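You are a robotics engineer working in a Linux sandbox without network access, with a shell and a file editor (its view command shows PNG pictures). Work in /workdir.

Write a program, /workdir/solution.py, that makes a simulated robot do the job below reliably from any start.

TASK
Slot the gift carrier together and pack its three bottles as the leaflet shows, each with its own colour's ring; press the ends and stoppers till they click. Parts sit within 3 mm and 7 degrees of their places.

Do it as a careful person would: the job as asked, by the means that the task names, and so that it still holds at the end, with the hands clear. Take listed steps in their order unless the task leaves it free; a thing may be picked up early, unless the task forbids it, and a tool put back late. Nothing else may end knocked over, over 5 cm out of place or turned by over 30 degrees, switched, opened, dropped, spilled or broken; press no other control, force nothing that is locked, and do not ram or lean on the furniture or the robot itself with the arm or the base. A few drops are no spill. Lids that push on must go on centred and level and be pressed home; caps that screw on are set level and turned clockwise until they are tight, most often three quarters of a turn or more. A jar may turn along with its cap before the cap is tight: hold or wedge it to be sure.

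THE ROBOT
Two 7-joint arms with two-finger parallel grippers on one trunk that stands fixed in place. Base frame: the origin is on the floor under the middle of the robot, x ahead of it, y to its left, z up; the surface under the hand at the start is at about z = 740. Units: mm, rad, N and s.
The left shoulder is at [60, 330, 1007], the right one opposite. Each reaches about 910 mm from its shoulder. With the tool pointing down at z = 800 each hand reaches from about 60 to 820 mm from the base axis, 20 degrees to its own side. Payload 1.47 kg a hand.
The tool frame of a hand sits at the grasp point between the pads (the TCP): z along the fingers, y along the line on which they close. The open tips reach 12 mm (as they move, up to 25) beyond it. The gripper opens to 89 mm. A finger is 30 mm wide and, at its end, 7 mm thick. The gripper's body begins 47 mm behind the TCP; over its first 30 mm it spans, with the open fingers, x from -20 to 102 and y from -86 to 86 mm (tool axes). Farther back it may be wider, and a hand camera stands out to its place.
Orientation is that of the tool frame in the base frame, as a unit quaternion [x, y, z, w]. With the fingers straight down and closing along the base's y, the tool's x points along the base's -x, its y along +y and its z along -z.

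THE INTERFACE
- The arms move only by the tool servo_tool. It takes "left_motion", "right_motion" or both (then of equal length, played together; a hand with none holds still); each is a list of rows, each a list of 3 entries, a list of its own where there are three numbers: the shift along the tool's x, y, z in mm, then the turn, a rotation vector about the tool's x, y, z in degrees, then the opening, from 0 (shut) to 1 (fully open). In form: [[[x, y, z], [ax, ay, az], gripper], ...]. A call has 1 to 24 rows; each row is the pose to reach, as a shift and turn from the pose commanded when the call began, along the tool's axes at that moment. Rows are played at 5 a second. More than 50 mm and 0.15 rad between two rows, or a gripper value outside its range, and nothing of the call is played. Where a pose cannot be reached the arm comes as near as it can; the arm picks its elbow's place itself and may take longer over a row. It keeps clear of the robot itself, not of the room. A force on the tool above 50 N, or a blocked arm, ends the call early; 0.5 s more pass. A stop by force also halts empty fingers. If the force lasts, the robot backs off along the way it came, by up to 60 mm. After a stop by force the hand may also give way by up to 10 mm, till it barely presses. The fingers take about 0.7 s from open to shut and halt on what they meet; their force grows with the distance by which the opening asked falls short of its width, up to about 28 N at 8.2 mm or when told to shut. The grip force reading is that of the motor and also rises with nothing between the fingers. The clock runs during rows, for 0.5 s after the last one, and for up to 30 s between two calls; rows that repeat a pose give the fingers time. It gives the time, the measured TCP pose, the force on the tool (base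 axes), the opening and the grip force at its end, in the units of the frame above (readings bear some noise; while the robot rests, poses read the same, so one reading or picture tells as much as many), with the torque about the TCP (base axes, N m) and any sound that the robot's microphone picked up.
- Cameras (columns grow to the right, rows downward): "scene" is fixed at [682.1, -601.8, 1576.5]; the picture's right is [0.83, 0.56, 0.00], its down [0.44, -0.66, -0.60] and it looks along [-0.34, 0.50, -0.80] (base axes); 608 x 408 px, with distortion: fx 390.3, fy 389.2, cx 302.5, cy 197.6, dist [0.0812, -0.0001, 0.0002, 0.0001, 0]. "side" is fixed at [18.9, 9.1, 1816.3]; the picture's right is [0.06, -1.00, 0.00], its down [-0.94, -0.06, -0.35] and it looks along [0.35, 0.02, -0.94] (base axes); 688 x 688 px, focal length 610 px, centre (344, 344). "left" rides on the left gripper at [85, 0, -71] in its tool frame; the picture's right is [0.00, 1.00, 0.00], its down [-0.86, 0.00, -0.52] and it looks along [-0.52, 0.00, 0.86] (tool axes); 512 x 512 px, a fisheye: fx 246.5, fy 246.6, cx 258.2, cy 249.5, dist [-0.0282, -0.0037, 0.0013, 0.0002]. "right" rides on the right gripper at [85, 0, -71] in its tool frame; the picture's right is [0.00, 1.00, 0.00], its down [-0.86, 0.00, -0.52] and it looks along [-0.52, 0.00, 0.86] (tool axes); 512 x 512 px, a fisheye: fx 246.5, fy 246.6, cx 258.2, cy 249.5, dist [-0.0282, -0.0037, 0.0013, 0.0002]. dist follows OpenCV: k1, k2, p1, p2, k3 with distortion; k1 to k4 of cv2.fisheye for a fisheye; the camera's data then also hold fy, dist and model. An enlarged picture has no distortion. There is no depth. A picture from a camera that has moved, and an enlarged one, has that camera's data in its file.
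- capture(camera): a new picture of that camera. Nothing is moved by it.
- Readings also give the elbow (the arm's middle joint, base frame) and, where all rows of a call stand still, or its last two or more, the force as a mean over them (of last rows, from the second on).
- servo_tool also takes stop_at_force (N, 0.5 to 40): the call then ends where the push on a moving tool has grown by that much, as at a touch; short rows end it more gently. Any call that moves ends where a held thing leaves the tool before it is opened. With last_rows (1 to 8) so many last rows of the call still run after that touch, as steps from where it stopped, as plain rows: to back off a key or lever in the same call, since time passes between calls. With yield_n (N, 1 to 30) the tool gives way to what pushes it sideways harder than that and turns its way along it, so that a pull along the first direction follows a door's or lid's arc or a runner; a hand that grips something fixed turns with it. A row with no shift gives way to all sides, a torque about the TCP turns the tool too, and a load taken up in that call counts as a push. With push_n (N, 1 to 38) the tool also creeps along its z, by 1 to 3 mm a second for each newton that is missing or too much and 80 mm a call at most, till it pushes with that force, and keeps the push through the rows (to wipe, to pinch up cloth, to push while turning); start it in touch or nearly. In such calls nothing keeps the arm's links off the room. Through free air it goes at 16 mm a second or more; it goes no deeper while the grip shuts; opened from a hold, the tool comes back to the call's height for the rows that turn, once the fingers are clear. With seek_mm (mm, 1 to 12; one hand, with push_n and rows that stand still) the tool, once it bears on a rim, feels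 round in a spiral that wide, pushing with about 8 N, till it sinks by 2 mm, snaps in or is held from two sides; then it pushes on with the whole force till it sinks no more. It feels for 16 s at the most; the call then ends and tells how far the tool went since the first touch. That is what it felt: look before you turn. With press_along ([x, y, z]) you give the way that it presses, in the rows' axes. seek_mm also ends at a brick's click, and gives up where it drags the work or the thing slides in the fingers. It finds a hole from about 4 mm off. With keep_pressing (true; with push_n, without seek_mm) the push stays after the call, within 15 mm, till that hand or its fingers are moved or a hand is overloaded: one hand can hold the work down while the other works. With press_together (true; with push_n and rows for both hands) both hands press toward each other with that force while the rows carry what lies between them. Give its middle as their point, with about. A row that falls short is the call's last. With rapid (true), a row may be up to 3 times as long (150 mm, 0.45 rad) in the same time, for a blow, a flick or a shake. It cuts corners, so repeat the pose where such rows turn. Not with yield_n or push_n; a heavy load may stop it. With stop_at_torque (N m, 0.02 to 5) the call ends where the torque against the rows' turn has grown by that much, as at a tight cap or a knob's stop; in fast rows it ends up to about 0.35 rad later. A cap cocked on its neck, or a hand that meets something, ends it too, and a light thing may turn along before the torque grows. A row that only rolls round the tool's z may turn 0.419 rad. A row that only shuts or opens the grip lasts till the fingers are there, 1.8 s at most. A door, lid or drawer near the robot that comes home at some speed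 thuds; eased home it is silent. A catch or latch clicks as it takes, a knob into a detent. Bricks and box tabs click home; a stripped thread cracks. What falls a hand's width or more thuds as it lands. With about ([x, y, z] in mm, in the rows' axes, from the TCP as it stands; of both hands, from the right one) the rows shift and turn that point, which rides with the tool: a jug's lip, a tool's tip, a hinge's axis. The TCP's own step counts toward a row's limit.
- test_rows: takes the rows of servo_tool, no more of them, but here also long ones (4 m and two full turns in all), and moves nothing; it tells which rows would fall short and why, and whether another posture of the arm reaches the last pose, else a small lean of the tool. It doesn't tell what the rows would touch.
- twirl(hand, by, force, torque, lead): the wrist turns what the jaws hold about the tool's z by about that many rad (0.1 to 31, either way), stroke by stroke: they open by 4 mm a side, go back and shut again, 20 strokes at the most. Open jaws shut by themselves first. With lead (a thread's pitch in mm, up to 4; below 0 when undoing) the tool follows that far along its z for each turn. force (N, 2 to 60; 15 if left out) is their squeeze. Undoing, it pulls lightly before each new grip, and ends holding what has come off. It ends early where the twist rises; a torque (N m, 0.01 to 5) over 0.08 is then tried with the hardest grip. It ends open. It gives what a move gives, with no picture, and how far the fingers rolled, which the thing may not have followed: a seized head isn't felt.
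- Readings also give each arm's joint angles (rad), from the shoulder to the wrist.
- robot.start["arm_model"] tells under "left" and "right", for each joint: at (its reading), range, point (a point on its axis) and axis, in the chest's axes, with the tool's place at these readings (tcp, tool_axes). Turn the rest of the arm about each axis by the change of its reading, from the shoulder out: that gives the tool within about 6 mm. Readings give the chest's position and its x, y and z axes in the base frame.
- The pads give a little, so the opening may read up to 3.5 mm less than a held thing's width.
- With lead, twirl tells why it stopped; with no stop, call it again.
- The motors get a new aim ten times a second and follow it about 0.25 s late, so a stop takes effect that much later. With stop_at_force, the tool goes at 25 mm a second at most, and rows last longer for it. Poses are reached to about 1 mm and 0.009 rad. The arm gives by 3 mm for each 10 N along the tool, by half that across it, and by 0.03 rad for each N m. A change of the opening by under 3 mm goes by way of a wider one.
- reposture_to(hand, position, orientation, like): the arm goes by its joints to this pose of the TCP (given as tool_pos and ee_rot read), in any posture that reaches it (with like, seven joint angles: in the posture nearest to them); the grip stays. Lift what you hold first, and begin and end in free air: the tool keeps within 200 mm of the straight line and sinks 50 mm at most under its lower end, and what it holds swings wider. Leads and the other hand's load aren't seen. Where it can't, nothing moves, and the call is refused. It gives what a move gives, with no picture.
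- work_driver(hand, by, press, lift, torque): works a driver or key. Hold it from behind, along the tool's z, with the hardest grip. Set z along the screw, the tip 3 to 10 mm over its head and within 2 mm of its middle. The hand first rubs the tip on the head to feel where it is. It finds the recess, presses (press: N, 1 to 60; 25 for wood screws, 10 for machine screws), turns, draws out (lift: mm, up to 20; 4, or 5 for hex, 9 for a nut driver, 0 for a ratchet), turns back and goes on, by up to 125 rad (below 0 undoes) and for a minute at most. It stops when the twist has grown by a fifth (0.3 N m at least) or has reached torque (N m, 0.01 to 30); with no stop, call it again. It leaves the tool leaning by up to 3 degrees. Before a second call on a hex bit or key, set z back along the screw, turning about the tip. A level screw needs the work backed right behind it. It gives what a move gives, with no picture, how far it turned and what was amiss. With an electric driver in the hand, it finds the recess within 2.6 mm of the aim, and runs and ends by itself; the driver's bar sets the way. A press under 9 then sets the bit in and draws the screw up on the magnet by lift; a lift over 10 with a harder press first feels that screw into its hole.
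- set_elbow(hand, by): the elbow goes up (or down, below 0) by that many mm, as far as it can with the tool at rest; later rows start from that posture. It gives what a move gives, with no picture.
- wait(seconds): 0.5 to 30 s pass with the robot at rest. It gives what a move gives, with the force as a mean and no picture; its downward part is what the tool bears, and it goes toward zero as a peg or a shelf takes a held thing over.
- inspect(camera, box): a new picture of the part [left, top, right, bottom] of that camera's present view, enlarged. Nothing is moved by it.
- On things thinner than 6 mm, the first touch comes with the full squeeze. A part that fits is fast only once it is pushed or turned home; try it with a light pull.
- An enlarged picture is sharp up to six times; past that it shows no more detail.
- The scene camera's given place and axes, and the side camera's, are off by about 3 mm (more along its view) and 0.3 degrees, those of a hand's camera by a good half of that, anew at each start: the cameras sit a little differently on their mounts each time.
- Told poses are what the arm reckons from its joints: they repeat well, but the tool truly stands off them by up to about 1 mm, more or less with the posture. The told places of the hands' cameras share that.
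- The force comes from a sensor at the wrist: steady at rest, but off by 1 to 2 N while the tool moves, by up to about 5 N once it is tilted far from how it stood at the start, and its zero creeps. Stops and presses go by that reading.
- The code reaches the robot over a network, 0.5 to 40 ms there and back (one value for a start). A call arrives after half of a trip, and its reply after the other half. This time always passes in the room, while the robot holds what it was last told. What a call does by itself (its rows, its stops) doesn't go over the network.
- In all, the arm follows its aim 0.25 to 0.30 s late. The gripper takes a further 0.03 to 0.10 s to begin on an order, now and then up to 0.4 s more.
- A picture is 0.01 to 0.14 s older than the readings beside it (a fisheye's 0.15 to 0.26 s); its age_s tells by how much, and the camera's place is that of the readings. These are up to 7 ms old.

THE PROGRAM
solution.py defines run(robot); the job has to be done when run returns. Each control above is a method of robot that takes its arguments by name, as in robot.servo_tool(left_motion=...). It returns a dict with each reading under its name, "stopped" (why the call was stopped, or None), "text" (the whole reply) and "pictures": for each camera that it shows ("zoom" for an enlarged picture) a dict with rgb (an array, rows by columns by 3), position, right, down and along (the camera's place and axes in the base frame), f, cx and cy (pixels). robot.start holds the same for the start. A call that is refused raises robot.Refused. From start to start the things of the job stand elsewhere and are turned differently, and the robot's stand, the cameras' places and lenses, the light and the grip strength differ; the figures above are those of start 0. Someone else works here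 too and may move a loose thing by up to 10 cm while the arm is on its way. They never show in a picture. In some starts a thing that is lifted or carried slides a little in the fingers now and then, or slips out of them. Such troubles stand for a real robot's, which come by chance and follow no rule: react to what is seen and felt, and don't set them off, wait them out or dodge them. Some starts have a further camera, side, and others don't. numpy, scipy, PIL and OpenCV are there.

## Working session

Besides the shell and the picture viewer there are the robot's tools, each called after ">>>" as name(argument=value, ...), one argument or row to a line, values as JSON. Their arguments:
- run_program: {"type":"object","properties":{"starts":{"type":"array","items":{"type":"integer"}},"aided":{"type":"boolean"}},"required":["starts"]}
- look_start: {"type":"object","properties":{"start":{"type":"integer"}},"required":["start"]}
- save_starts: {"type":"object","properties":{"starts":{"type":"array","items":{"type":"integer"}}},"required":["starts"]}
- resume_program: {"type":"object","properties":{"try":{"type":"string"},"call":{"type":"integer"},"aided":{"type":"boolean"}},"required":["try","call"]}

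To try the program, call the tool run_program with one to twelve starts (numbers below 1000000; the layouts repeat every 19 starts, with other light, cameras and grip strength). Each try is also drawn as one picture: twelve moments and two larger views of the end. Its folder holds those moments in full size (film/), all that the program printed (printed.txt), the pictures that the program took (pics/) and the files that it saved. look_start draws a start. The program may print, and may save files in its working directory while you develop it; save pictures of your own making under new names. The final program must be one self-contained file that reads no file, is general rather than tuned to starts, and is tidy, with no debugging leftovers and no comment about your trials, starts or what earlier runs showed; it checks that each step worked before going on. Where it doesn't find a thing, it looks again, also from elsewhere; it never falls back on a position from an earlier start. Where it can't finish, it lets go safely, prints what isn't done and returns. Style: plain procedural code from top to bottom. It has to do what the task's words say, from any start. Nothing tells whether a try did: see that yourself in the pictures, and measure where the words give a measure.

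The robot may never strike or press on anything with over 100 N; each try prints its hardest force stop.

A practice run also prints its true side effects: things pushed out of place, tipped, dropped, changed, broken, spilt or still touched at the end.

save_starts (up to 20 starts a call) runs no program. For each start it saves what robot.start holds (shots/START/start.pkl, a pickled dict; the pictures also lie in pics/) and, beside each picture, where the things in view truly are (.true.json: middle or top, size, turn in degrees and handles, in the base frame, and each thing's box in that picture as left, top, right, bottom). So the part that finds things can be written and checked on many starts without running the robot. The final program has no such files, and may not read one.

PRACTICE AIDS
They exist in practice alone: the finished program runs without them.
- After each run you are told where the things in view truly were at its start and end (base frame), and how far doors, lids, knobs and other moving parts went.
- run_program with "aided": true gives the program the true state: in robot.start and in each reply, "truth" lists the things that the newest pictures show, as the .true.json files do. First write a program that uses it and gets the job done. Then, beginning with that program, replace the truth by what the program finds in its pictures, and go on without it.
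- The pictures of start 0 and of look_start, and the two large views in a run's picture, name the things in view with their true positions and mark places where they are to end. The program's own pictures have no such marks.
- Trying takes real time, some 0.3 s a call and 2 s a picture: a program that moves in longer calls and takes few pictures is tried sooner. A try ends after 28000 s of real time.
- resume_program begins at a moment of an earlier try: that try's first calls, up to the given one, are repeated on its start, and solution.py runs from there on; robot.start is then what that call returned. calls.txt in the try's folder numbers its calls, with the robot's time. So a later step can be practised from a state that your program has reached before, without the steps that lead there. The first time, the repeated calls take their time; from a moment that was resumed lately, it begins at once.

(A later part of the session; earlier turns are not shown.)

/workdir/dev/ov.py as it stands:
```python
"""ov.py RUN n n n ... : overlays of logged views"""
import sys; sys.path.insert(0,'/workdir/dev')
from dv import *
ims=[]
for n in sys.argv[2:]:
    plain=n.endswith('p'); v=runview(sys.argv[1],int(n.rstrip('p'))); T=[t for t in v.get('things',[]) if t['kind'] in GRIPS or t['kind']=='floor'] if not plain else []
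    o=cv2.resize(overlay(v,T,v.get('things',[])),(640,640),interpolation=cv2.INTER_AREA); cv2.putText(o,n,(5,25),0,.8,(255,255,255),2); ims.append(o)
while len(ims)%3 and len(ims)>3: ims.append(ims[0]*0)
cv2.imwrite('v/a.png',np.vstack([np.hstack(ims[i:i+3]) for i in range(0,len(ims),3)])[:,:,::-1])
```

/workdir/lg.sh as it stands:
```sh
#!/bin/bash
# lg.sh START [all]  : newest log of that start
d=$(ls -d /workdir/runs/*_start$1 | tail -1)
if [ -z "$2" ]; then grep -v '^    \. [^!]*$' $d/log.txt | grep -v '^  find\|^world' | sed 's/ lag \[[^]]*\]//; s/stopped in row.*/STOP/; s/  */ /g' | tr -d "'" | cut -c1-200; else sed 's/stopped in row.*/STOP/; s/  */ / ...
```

```bash
cd /workdir && for s in 45 100; do echo "== $s"; ./lg.sh $s | grep -vE '^ (see|held|CHECK|elbow|mount)|^table' | awk '/^ feel/{gsub(/[\[\]]/," "); printf "(%.1f,%.1f,%.1f)",$4,$5,$6; next} /STOP$/{next} /heard: snap/{next} {printf "\n%s ", substr($0,1,110)}' | cut -c1-420 | grep -v '^ home? [-0-9.]* \(True\|False\) *$' ; done
```

```text
== 45

ASIDE bar (608.5,77.3,756.3,177.0,L0.3) [457.54 19.53 740. ] left tilt 0 at [45. 0. 2.] turn 180 open 32.0 dro (-0.8,1.0,5.2)
SNAG side (472.0,316.5,746.3,83.0) 
ASIDE bottle (517.4,-14.7,740.4) [ 575.66 -255.91 746. ] right tilt 0 at [ 0. 0. 131.] turn 30 open 42.0 drop  (-0.3,-0.1,4.5)
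SNAG side (472.0,316.5,746.3,83.0) 
PUSH floor (627.4,15.2,740.1,90.0) [-55. 0.04 0. ] left 
STEP light end [94.5 0. ] left tilt 0 at [ 0. 0. 174.] turn 0 open 17.0 drop 0.0 cost 8.1 460 (0.1,-0.3,5.1)
STEP light end [-94.5 0. ] left tilt 0 at [ 0. 0. 174.] turn 0 open 25.0 drop 0.0 cost 6.4 503 (0.1,0.0,5.1)
STEP light side [ 0. 31.] left tilt 0 at [-23. 0. 24.] turn 0 open 22.0 drop 0.0 cost 5.8 539 (0.5,-0.1,9.2)
STEP light side [ 0. -31.] left tilt 0 at [-23. 0. 24.] turn 0 open 22.0 drop 0.0 cost 6.0 594 (0.1,-0.1,8.6)
STEP dark divider [31.25 0. ] left tilt 0 at [ 0. 0. 24.] turn 0 open 22.0 drop 0.0 cost 5.1 645 
LIFTED divider err [-0.5 0.4 4.9] tilt 1 22.9 (0.4,0.1,8.0)
STEP dark divider [-31.25 0. ] left tilt 0 at [ 0. 0. 24.] turn 0 open 22.0 drop 0.0 cost 5.0 689 (0.8,-0.0,8.2)
STEP red bottle [62.4 0. ] right tilt 14 at [ 0. 0. 131.] turn 0 open 42.0 drop 0.0 cost 7.1 735 (-0.1,-0.6,9.3)
STEP blue bottle [-62.4 0. ] right tilt 14 at [ 0. 0. 131.] turn 15 open 42.0 drop 0.0 cost 7.8 788 (0.3,0.0,9.8)
STEP yellow bottle [0. 0.] right tilt 0 at [ 0. 0. 131.] turn 0 open 42.0 drop 0.0 cost 5.2 836 (0.3,-0.5,9.5)
STEP red ring [62.4 0. ] right tilt 0 at [0. 0. 2.] turn 270 open 62.0 drop 5.0 cost 7.8 884 
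FOUND ring [(613.5,-345.1,746.6)err [-0.5 0.9 0.6]] truth [([614.0, -346.0, 752.0], -105.0, 0), ([728.0, -444. 
 CARRIER [0.6 0.6 0.28 0.31 0.3 0.13 0.22] (571.3,13.3,740.3,90.2) 
SNAG peg (600.8,-125.9,741.5) 
ASIDE peg (600.8,-125.9,741.5) [440.59 109.99 740. ] right tilt -14 at [-7. 0. 26.] turn 285 open 29.0 drop 0. (0.7,0.1,5.2)
STEP red ring [62.4 0. ] right tilt 0 at [0. 0. 2.] turn 315 open 62.0 drop 5.0 cost 7.8 1006 (0.0,-0.0,8.7)
STEP yellow ring [0. 0.] right tilt 0 at [0. 0. 2.] turn 270 open 62.0 drop 5.0 cost 6.7 1053 (-0.2,0.1,8.2)
STEP blue ring [-62.4 0. ] right tilt 0 at [0. 0. 2.] turn 345 open 62.0 drop 5.0 cost 10.8 1101 (0.6,-0.2,8.5)
STEP dark stopper [62.4 0. ] right tilt 0 at [ 0. 0. 14.] turn 15 open 43.5 drop 0.0 cost 7.1 1153 (0.5,-0.8,5.0)
STEP dark stopper [0. 0.] right tilt 14 at [ 7. 0. 17.] turn 0 open 43.5 drop 0.0 cost 8.6 1194 (-0.3,0.3,4.8)
STEP dark stopper [-62.4 0. ] right tilt 14 at [ 7. 0. 17.] turn 75 open 43.5 drop 0.0 cost 10.4 1238 (0.1,-0.1,5.3)
STEP dark bar [0. 0.] right tilt 0 at [-117. 0. 2.] turn 0 open 32.0 drop 0 cost 5.2 1283 
FOUND bar [(464.1,45.5,755.1,72.2,L2.6)err [ 0.4 -2.5 15.1]] truth [([464.0, 48.0, 746.0], 72.0, 0)] 
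STEP dark bar [0. 0.] right tilt 0 at [-117. 0. 2.] turn 0 open 32.0 drop 0 cost 5.2 1326 
FOUND bar [(464.7,48.9,742.7,72.2,L2.3)err [0.9 0.9 2.7]] truth [([464.0, 48.0, 746.0], 72.0, 0)] 
STEP dark bar [0. 0.] right tilt 0 at [-117. 0. 2.] turn 0 open 32.0 drop 0 cost 5.2 1374 (1.1,-2.1,3.9)(-0.4,-1.1,1.5)(-1.1,-0.5,1.7)(0.4,0.9,1.8)(0.5,0.3,1.6)(1.1,-0.0,1.9)(-0.8,1.7,1.7)(-0.9,-2.7,1.6)(0.1,-1.4,1.9)(-2.8,0.7,1.8)(1.1,2.1,1.7)(2.5,-1.4,1.7)(-1.4,2.3,2.0)(-0.2,-0.6,5.1)(-0.5,-2.0,1.5)(0.1,-0.3,1.5)(-1.9,0.7,1.4)(-0.3,0.7,1.6)(-0.2,-1.5,1.7)(0.8,0.5,1.5)(-0.5,-0.4,1.8)(-0.3,1.0,1.6)(-1.4,0.0,1.4)(-1.4
 CARRIER [0.56 0.56 0.26 0.25 0.24 0.22 0.21] (571.5,13.8,740.3,90.5) 
STEP dark bar [0. 0.] right tilt 0 at [-117. 0. 2.] turn 0 open 32.0 drop 0 cost 5.2 1927 (-0.0,-0.6,4.8)(-0.1,-0.7,1.4)(-0.3,0.4,1.4)(-0.2,0.8,1.4)(-1.1,-0.9,1.4)(0.7,0.0,1.4)(-1.2,1.4,1.6)(-0.9,-1.6,1.6)(0.4,2.2,1.5)(2.1,-4.1,1.4)(0.6,-2.9,1.5)(0.3,-1.8,1.4)(2.4,-0.2,1.6)(-0.5,-0.1,4.4)(-0.3,0.1,1.5)(1.3,-0.5,1.2)(-0.1,1.0,1.5)(0.1,-0.7,1.3)(-0.8,-2.2,1.6)(-1.3,-0.1,1.4)(0.4,0.7,1.5)(0.9,2.1,1.4)(0.1,-2.4,1.3)(-0.1
 bar to go 25.2 
 bar to go -0.3 
STEP green peg [106.6 0. ] left tilt 0 at [ 0. 0. 23.] turn 165 open 29.0 drop 11.5 cost 5.6 2301 (0.2,-0.1,4.8)
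STEP green peg [-106.6 0. ] right tilt 14 at [ 7. 0. 26.] turn 45 open 29.0 drop 11.5 cost 9.0 2341 (-0.6,0.4,0.5)(0.4,-0.1,0.3)(-0.4,-0.4,4.8)
 CARRIER [0.58 0.58 0.33 0.38 0.24 0.22 0.18] (571.5,14.5,740.4,90.4) 
END 2409.8199846744537 
== 100

STEP light end [94.5 0. ] left tilt 0 at [ 0. 0. 174.] turn 0 open 17.0 drop 0.0 cost 7.7 327 (-0.0,1.0,4.4)
STEP light end [-94.5 0. ] left tilt 0 at [ 0. 0. 174.] turn 0 open 25.0 drop 0.0 cost 5.2 383 (0.1,-0.6,5.6)
STEP light side [ 0. 31.] left tilt 0 at [-23. 0. 24.] turn 180 open 22.0 drop 0.0 cost 6.6 420 (-0.1,-0.3,8.8)
STEP light side [ 0. -31.] left tilt 0 at [-23. 0. 24.] turn 180 open 22.0 drop 0.0 cost 6.4 466 (-0.5,-0.5,8.1)
STEP dark divider [31.25 0. ] left tilt 0 at [ 0. 0. 24.] turn 0 open 22.0 drop 0.0 cost 5.1 507 (0.3,-0.1,9.0)
STEP dark divider [-31.25 0. ] left tilt 0 at [ 0. 0. 24.] turn 0 open 22.0 drop 0.0 cost 5.0 540 (0.3,-0.1,7.7)
STEP red bottle [62.4 0. ] right tilt 14 at [ 0. 0. 131.] turn 0 open 42.0 drop 0.0 cost 7.1 582 (-0.3,0.3,9.1)
STEP blue bottle [-62.4 0. ] right tilt 14 at [ 0. 0. 131.] turn 60 open 42.0 drop 0.0 cost 7.0 632 (0.6,0.1,9.2)
STEP yellow bottle [0. 0.] right tilt 0 at [ 0. 0. 131.] turn 0 open 42.0 drop 0.0 cost 4.2 689 (0.1,0.2,9.4)
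STEP red ring [62.4 0. ] right tilt 14 at [7. 0. 5.] turn 300 open 62.0 drop 5.0 cost 10.5 740 
 CARRIER [0.57 0.57 0.31 0.28 0.16 0.13 0.12] (491.2,-0.3,739.5,116.5) 
STEP red ring [62.4 0. ] right tilt 27 at [9. 0. 9.] turn 15 open 62.0 drop 5.0 cost 12.3 790 (-0.1,0.3,8.2)
STEP yellow ring [0. 0.] right tilt 0 at [0. 0. 2.] turn 300 open 62.0 drop 5.0 cost 5.9 837 (-0.1,0.3,8.2)
STEP blue ring [-62.4 0. ] right tilt 14 at [7. 0. 5.] turn 15 open 62.0 drop 5.0 cost 8.6 878 (-0.3,-0.1,8.1)
STEP dark stopper [62.4 0. ] right tilt 0 at [ 0. 0. 14.] turn 345 open 43.5 drop 0.0 cost 5.6 929 (-0.2,0.8,5.5)
STEP dark stopper [0. 0.] right tilt 0 at [ 0. 0. 14.] turn 315 open 43.5 drop 0.0 cost 5.2 973 (-0.3,-0.5,5.2)
STEP dark stopper [-62.4 0. ] right tilt 0 at [ 0. 0. 14.] turn 0 open 43.5 drop 0.0 cost 6.2 1015 (-0.3,-0.3,5.6)
STEP dark bar [0. 0.] left tilt 0 at [-117. 0. 2.] turn 180 open 32.0 drop 0 cost 5.6 1056 (1.5,-2.3,0.4)(0.9,1.0,0.3)(1.6,-1.9,0.2)(-0.5,-2.7,0.5)(-0.9,-0.5,0.5)(-0.9,-1.6,0.7)(-0.4,-0.4,0.5)(1.2,0.9,0.6)(1.2,-0.5,0.3)(-1.0,0.2,0.5)(1.4,-1.7,0.7)(-0.6,-0.4,0.4)(-0.4,0.2,0.7)(-0.4,-1.2,0.7)(-0.7,0.1,0.5)(-0.0,0.3,0.4)(-0.5,1.7,0.6)(-1.3,-1.4,0.5)(0.4,0.8,0.6)(-0.8,-0.8,0.4)(2.3,1.3,0.3)(0.1,0.1,0.3)(-0.1,0.3,0.2)(-0.
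 CARRIER [0.59 0.59 0.29 0.29 0.26 0.23 0.18] (490.8,-0.5,739.8,116.6) 
STEP dark bar [0. 0.] left tilt 0 at [-117. 0. 2.] turn 0 open 32.0 drop 0 cost 5.7 1389 
LIFTED bar err [ 0.2 -0.8 -2.8] tilt 4 28.1 (0.1,-0.0,1.8)(0.1,1.2,1.7)(1.4,-1.3,1.6)(-0.8,-0.8,1.7)(-0.3,0.7,1.6)(-0.4,-0.9,2.0)(-0.0,-0.2,1.1)(-1.8,1.5,1.3)(0.0,-0.1,1.1)(-0.8,0.4,1.1)(-1.1,-3.7,1.4)(-0.4,-1.1,1.1)(0.5,-0.6,1.4)(0.7,-1.2,1.5)(-0.1,-1.2,1.6)(2.8,-1.3,1.4)(-0.0,-0.1,1.4)(-0.3,0.8,1.3)(1.2,-0.5,1.6)(1.0,0.1,1.5)(0.1,-1.2,1.6)(1.2,0.1,1.7)(0.3,1.3,1.7)(-1.4,-0.9,1.8)(0.4,-0.1,5.5)
 CARRIER [0.6 0.6 0.3 0.3 0.22 0.17 0.19] (491.2,-0.8,740.1,116.6) 
STEP dark bar [0. 0.] left tilt 0 at [-117. 0. 2.] turn 0 open 32.0 drop 0 cost 5.7 1703 (-0.5,0.3,0.3)(0.3,0.5,4.8)(0.9,-0.1,3.8)
 bar to go 26.1 
 bar to go -0.8 
 bar to go -0.8 
STEP green peg [106.6 0. ] left tilt 0 at [ 0. 0. 23.] turn 345 open 29.0 drop 11.5 cost 5.8 1790 (0.0,0.0,4.6)
STEP green peg [-106.6 0. ] right tilt 0 at [ 0. 0. 23.] turn 30 open 29.0 drop 11.5 cost 6.1 1829 (0.4,-0.0,5.0)
 CARRIER [0.62 0.63 0.63 0.26 0.15 0.2 0.15] (491.8,-0.4,740.1,116.6) 
END 1889.0702702999115 
```

```bash
cd /workdir && for s in 100 45; do echo "== $s"; awk '/^STEP dark bar/{p=1} /^STEP green/{p=0} p' runs/030_start$s/log.txt | grep -E 'STEP|held|feel|floor 16|bar 1' | sed 's/  */ /g' | awk '/feel/{gsub(/[\[\]]/," "); printf "%s", ($6>2.8? sprintf(" IN(%.1f,%.1f)",$4,$5):sprintf(" %.1f",$5)); next} /floor/{printf "\n fl %s", substr($0, index($0,"err")); next} {printf "\n%s", substr($0,1,130)}' ; echo; done | cut -c1-260 | grep -v '^ see' | head -90
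```

```text
== 100

STEP dark bar [0. 0.] left tilt 0 at [-117. 0. 2.] turn 180 open 32.0 drop 0 cost 5.6 1056
 fl err [1.1 0.8 0.3]
 held v117 bar [1.08 1.03 0.99 1.01 1.02] [ 0.5 0.2 0.5 -0. -0. 0.2] err [ 0.1 -0.3 0.5] tilt 1
 held v118 bar [1.08 1.05 1.01 1.02 1.03] [ 0.2 0. 0.3 -0. -0.1 0.1] err [ 0.1 -1.2 4.9] tilt 2 -2.3 1.0 -1.9 -2.7 -0.5 -1.6
 fl err [-0.7 -0.1 0.3]
 held v119 bar [1.08 1.04 1. 1. 1.01] [-0.1 0. 0.1 -0. -0.1 0.1] err [-0.7 -0.9 3.4] tilt 2
 held v120 bar [1.08 1.05 1.01 1.01 1.03] [-0.1 -0. 0.1 0. -0.1 0.1] err [-0.5 -0.9 3.4] tilt 2 -0.4 0.9 -0.5 0.2 -1.7 -0.4
 fl err [-1.1 -0.3 0.3]
 held v121 bar [1.09 1.04 1. 1.01 1.03] [-0.1 -0. 0. 0. -0.1 0. ] err [-0.4 -1.4 3.4] tilt 1
 held v122 bar [1.05 1.04 1.02 1.01 1.03] [-0. -0. 0.2 0. -0.2 -0. ] err [-0.1 -1.3 7.4] tilt 4 0.2 -1.2 0.1 0.3 1.7 -1.4
 fl err [-0.9 -0.2 0.3]
 held v123 bar [1.06 1.02 0.99 1. 1.02] [-0.1 0. 0.1 -0. -0.1 0.1] err [-0.8 -0.9 5.8] tilt 3
 held v124 bar [1.06 1.04 1.01 1. 1.03] [-0.1 -0. 0.1 0. -0.1 0. ] err [-0.6 -0.9 6.1] tilt 3 0.8 -0.8 1.3 0.1 0.3 -1.1
 held v125 bar [1.02 1. 0.95 0.97 0.98] [-0.1 -0.1 0.2 0. -0.2 0. ] err [-0.4 -0.2 4.4] tilt 3 IN(-0.1,-0.5)
STEP dark bar [0. 0.] left tilt 0 at [-117. 0. 2.] turn 0 open 32.0 drop 0 cost 5.7 1389
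 fl err [-0.6 0. 0.1]
 held v132 bar [1.06 1.03 1. 0.99 1.01] [ 0.3 0.2 0.2 -0. 0.1 0.2] err [-0.5 -1.2 -3.8] tilt 3
 held v133 bar [1.06 1.04 1.01 1.01 1.03] [ 0.1 0. 0. -0. 0.1 0.1] err [ 0.1 -1.5 -2.8] tilt 3 -0.0 1.2 -1.3 -0.8 0.7 -0.9
 fl err [-0.5 -0.8 0.2]
 held v134 bar [1.06 1. 0.98 1. 1.01] [ 0. 0. -0. -0. 0.1 0.1] err [ 0.3 -2.1 -3.3] tilt 3
 held v135 bar [1.06 1.04 1. 1.01 1.03] [ 0. -0. -0. 0. 0.1 0.1] err [ 0.2 -1.8 -3.3] tilt 3 -0.2 1.5 -0.1 0.4 -3.7 -1.1
 fl err [-0. -0.6 0.3]
 held v136 bar [1.06 1.02 0.97 1. 1.01] [ 0. -0. -0. -0. 0.1 0.1] err [ 0.2 -2.2 -4.6] tilt 4
 held v137 bar [1.07 1.04 0.99 1.01 1.03] [ 0. -0. -0. 0. 0.1 0. ] err [ 0.2 -2.1 -4.3] tilt 3 -0.6 -1.2 -1.2 -1.3 -0.1 0.8
 fl err [-0.7 -0.6 0.2]
 held v138 bar [1.05 1.02 0.98 1. 1. ] [-0. -0. -0.1 0. 0.1 0. ] err [-0.3 -2.5 -5.1] tilt 4
 held v139 bar [1.06 1.04 1. 1.01 1.03] [ 0. -0. -0. 0. 0.1 0. ] err [ 0.1 -2.3 -4.1] tilt 3 -0.5 0.1 -1.2 0.1 1.3 -0.9
 held v140 bar [0.99 1. 0.95 0.97 0.99] [ 0.2 -0. 0.1 0. 2.3 -0. ] err [-1.1 -3.1 -0.9] tilt 5 IN(0.4,-0.1)
STEP dark bar [0. 0.] left tilt 0 at [-117. 0. 2.] turn 0 open 32.0 drop 0 cost 5.7 1703
 fl err [-0.6 -0.6 0.3]
 held v147 bar [1.09 1.04 0.99 1.01 1.02] [ 0.1 0.1 0.2 -0. -0. 0.1] err [-1.2 -0.4 1.3] tilt 1
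 held v148 bar [1.1 1.05 1.02 1.02 1.03] [ 0. 0. 0.1 -0. -0. 0. ] err [-1. -0.9 1.5] tilt 1 0.3 IN(0.3,0.5) IN(0.9,-0.1)
== 45

STEP dark bar [0. 0.] right tilt 0 at [-117. 0. 2.] turn 0 open 32.0 drop 0 cost 5.2 1283
STEP dark bar [0. 0.] right tilt 0 at [-117. 0. 2.] turn 0 open 32.0 drop 0 cost 5.2 1326
STEP dark bar [0. 0.] right tilt 0 at [-117. 0. 2.] turn 0 open 32.0 drop 0 cost 5.2 1374
 fl err [0.4 0.8 0.1]
 held v142 bar [1.06 1.03 1.01 1. 1.01] [ 0.4 0. 0.6 -0. -0.1 0.1] err [0. 1.5 1.1] tilt 2
 held v143 bar [1.07 1.03 1.01 0.99 1.01] [ 0.1 -0. 0.3 -0. -0. 0.1] err [-0.3 2.1 0.4] tilt 2 IN(1.1,-2.1) -1.1 -0.5 0.9 0.3 -0.0 1.7 -2.7 -1.4 0.7 2.1 -1.4 2.3
 fl err [ 0.8 -0.2 0.3]
 held v144 bar [1.09 1.04 1. 1. 1.02] [-0.1 0. 0. -0. -0. 0.1] err [0.4 1.5 1.2] tilt 1
 held v145 bar [1.07 1.03 1. 0.99 1.01] [-0. -0. 0.2 -0. -0. 0.1] err [-0.4 1.5 1.4] tilt 1 IN(-0.2,-0.6) -2.0 -0.3 0.7 0.7 -1.5 0.5 -0.4 1.0 0.0 2.4 1.2 -1.1
 fl err [ 1. -0.6 0.3]
 held v146 bar [1.05 1.02 0.99 1. 1.01] [-0.2 0.1 0.1 -0. -0.1 0.1] err [-0.1 1.2 4.8] tilt 1
 held v147 bar [1.06 1.03 1. 0.99 1.01] [-0.1 -0. 0.2 0. -0.1 0.1] err [-0.3 1.5 4. ] tilt 1 -1.1 1.8 0.9 -0.6 -1.0 -0.1
 fl err [ 1. -0. 0.3]
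 held v148 bar [1.06 1.03 1. 1. 1.01] [-0.2 -0.1 0. 0. -0.1 -0.1] err [-0.1 0.9 3.8] tilt 1
 held v149 bar [1.07 1.03 1.01 1. 1.01] [-0. -0. 0.2 0. -0.1 0. ] err [-0. 1.1 3.7] tilt 1 -0.8 -0.8 -1.6 0.2 0.5 0.1
 held v150 bar [1.07 1.03 0.86 1. 1.02] [-0.1 -0.1 0.2 0. -0.2 -0. ] err [1. 1.5 3.9] tilt 3 IN(-0.4,0.2)
STEP dark bar [0. 0.] right tilt 0 at [-117. 0. 2.] turn 0 open 32.0 drop 0 cost 5.2 1927
 fl err [ 0.5 -0.1 0.2]
 held v157 bar [1.07 1.03 0.99 0.99 1.01] [ 0.3 0. 0.4 -0. -0. 0.1] err [-0.5 1.3 0.2] tilt 2
 held v158 bar [1.07 1.03 1. 0.99 1.01] [ 0.1 -0. 0.2 0. -0. 0.1] err [-0.2 1.1 0.2] tilt 2 IN(-0.0,-0.6) -0.7 0.4 0.8 -0.9 0.0 1.4 -1.6 2.2 -4.1 -2.9 -1.8 -0.2
 fl err [1.3 0.1 0.3]
 held v159 bar [1.07 1.03 0.99 0.99 1.01] [-0.1 0.1 -0. -0. -0. 0.3] err [-0.3 1.2 0.3] tilt 1
 held v160 bar [1.07 1.02 1. 0.99 1.01] [-0. -0. 0.1 0. -0. 0.1] err [-0.2 1.4 0.7] tilt 1 IN(-0.5,-0.1) 0.1 -0.5 1.0 -0.7 -2.2 -0.1 0.7 2.1 -2.4 -0.5 2.0 -2.0
 fl err [ 1.6 -0. 0.4]
 held v161 bar [1.09 1.04 1.01 1. 1.02] [-0.1 -0.1 -0.1 0. -0. -0. ] err [ 0. 1. -0.3] tilt 1
 held v162 bar [1.08 1.03 1. 1. 1.02] [-0. -0. 0.1 0. 0. 0. ] err [0.2 1.3 0.6] tilt 1 IN(0.7,-0.7) IN(0.2,0.1)
```

```bash
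cd /workdir && python3 dev/ov.py 030_start46 118p 119p; sed -n 1,52p src/c_find.py; awk '/^STEP red ring/{n++} n==1' runs/030_start100/log.txt | sed 's/stopped in row.*/STOP/; s/  */ /g' | tr -d "'" | cut -c1-150 | head -24
```

```text
# ---------------------------------------------------------------- finding the things

KIT = [("end", "light", 79, 100, 0), ("end", "light", 79, 52, 0), ("divider", "dark", 79, 4, 0),
       ("divider", "dark", 79, -42, 0), ("side", "light", -76, 0, 90), ("side", "light", -121, 0, 90)]
WANTED = ([("floor", "dark", 1)] + [("bottle", colour, 1) for colour in BOTTLE_ORDER]
          + [("ring", colour, 1) for colour in BOTTLE_ORDER]
          + [("stopper", "dark", 3), ("peg", "green", 2), ("end", "light", 2), ("side", "light", 2),
             ("divider", "dark", 2), ("bar", "dark", 1)])
ROUND = ("bottle", "ring", "stopper", "peg")
ASKEW = np.array([0.6, 0.6, 1.3, 0.8, 0.8, 0.6])
LEAST_SCORE = {"floor": 2.3, "bottle": 1.85, "ring": 2.0, "stopper": 2.35, "peg": 2.0, "end": 2.1, "side": 2.3,
               "divider": 2.4, "bar": 2.3}


def of_kind(things, kind, colour=None):
    return [thing for thing in things if thing["kind"] == kind and colour in (None, thing["colour"])]


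def without_trays(things):
    return [thing for thing in things if "tray" not in thing["kind"]]


def table_extent(views):
    """Near, far, right and left edge of the table top."""
    area, gap = (0, 1300, -1000, 1000), 5.0
    share = cv2.blur(plane_maps(views, area, TABLE, "table", gap)[0][0], (3, 3)) > 0.3
    _, labels, stats, _ = cv2.connectedComponentsWithStats(share.astype(np.uint8))
    share = np.isin(labels, 1 + np.flatnonzero(stats[1:, 4] > 0.15 * stats[1:, 4].max()))
    xs, ys = np.flatnonzero(share.sum(1) > 30), np.flatnonzero(share.sum(0) > 30)
    return np.array([area[0] + gap * xs[0], area[0] + gap * xs[-1], area[2] + gap * ys[0], area[2] + gap * ys[-1]])


def ground_under(things, point):
    for tray_ in of_kind(things, "parts tray") + of_kind(things, "bottle tray"):
        if (np.abs(carry(inverse(tray_["pose"]), point)[:2]) < [146, 127]).all():
            return TRAY_FLOOR
    return TABLE


def stand_on_ground(thing, things):
    thing["pose"] = standing(*thing["pose"][:2, 3], ground_under(things, thing["pose"][:3, 3]), yaw_of(thing["pose"]))


def settle(thing, things, slack=0.0):
    """Lifts a thing out of the ground; lays a fallen one flat on it if it nearly is."""
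    ground = ground_under(things, middle_of(thing)[0])
    if fallen(thing):
        frame = thing["pose"] @ inverse(LIES[thing["kind"]])
        flat = standing(*frame[:2, 3], ground, yaw_of(frame)) @ LIES[thing["kind"]]
        if np.abs(carry(flat - thing["pose"], SHAPES[thing["kind"]]["edges"][:, :3])[:, 2]).max() < 2.5:
STEP red ring [62.4 0. ] right tilt 14 at [7. 0. 5.] turn 300 open 62.0 drop 5.0 cost 10.5 740
 . 439 r n23 [ 489.5 -369.6 942.4] lag [ 0.1 -0.1 0.3 -0. -0.1 0.1] F [-1. 0.6 1.2] w 62.4 g 0.1
 see v74 ring 1 met 0.97 share 1.00 (489.4,-369.2,746.6) [ 0.6 -0.7 0.6 0. 0. -0. ] err [ 0.4 -0.2 0.6]
 . 441 r n8 [ 490.2 -369.7 798.3] lag [-0.5 -0.4 0.6 -0. -0.1 -0.1] F [-1.4 0.3 1.2] w 62.4 g 0.1
 see v75 ring 1 met 0.94 share 1.00 (489.2,-369.3,746.8) [-0.2 -0.1 0.2 0. 0. -0. ] err [ 0.2 -0.3 0.8]
 . 443 r n5 force=7 [ 490.2 -370. 774.2] lag [-0.2 -0.5 0.4 -0. -0.1 -0.1] F [-1. 0.1 1.4] w 62.4 g 0.0
 . 445 r n4 [ 490.1 -370.1 774.3] lag [-0.2 -0.4 0.3 -0. -0.1 -0.1] F [-1. 0.1 1.3] w 45.6 g 28.2
 . 447 r n7 force=20 [ 490.1 -370.1 802. ] lag [-0.2 -0.3 0.5 -0. -0. -0. ] F [-1. 0.6 1.6] w 45.6 g 28.1
 . 450 r n24 [ 508.6 -321.3 942.5] lag [-256. 77.1 2.2 -26.5 0.1 105.9] F [-1.2 0.8 1.8] w 0.0 g 22.7 ! heard: thud STOP
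 . 452 r n6 force=10 [ 508.5 -321.7 982.8] lag [ 0.2 0.4 -0.3 -0.1 0. -0. ] F [-1.6 0.6 1.8] w 0.0 g 22.2
 . 454 r n10 [ 500.7 -251.3 1105.5] lag [-0.6 0.6 -0.7 0.1 0.3 0. ] F [-2. 0.7 4. ] w 88.7 g 0.1
 . 457 r n7 [ 501.3 -391.1 1105.4] lag [-0.1 0.4 -0.3 0.1 0.2 0. ] F [-1.5 1.1 4.1] w 88.7 g 0.2
 see v78 stopper 1 met 0.60 share 1.00 (408.1,-323.5,745.5) [-0.4 1. -0.4 0. 0. -0. ] 
 see v78 ring 1 met 0.73 share 0.98 (489.0,-368.7,745.3) [-0.7 0.1 -1.5 -0. -0. 0. ] err [ 0. 0.3 -0.7]
 . 459 r n8 [ 340. -450.5 1130.1] lag [ 0. 0.5 -0.1 0. 0. 0. ] F [-1. 0.5 0.6] w 88.7 g 0.1
 . 463 l n13 [ 486.7 89.3 1105.3] lag [ 0.6 -0. 0.2 -0.1 0.1 -0.1] F [ 0. 0.1 -0.5] w 88.4 g 0.0
 . 466 l n13 [ 339.2 414.8 1130. ] lag [-0.8 0.2 0. -0.3 0.2 0. ] F [-0.1 0.1 -0.1] w 88.4 g 0.2
 . 469 r n14 [ 485.6 -90.5 1105.6] lag [-0.2 -0.2 -0.6 -0.1 0.1 -0.1] F [-1.9 0.9 3.5] w 88.7 g 0.1
 CARRIER [0.57 0.57 0.31 0.28 0.16 0.13 0.12] (491.2,-0.3,739.5,116.5)
```

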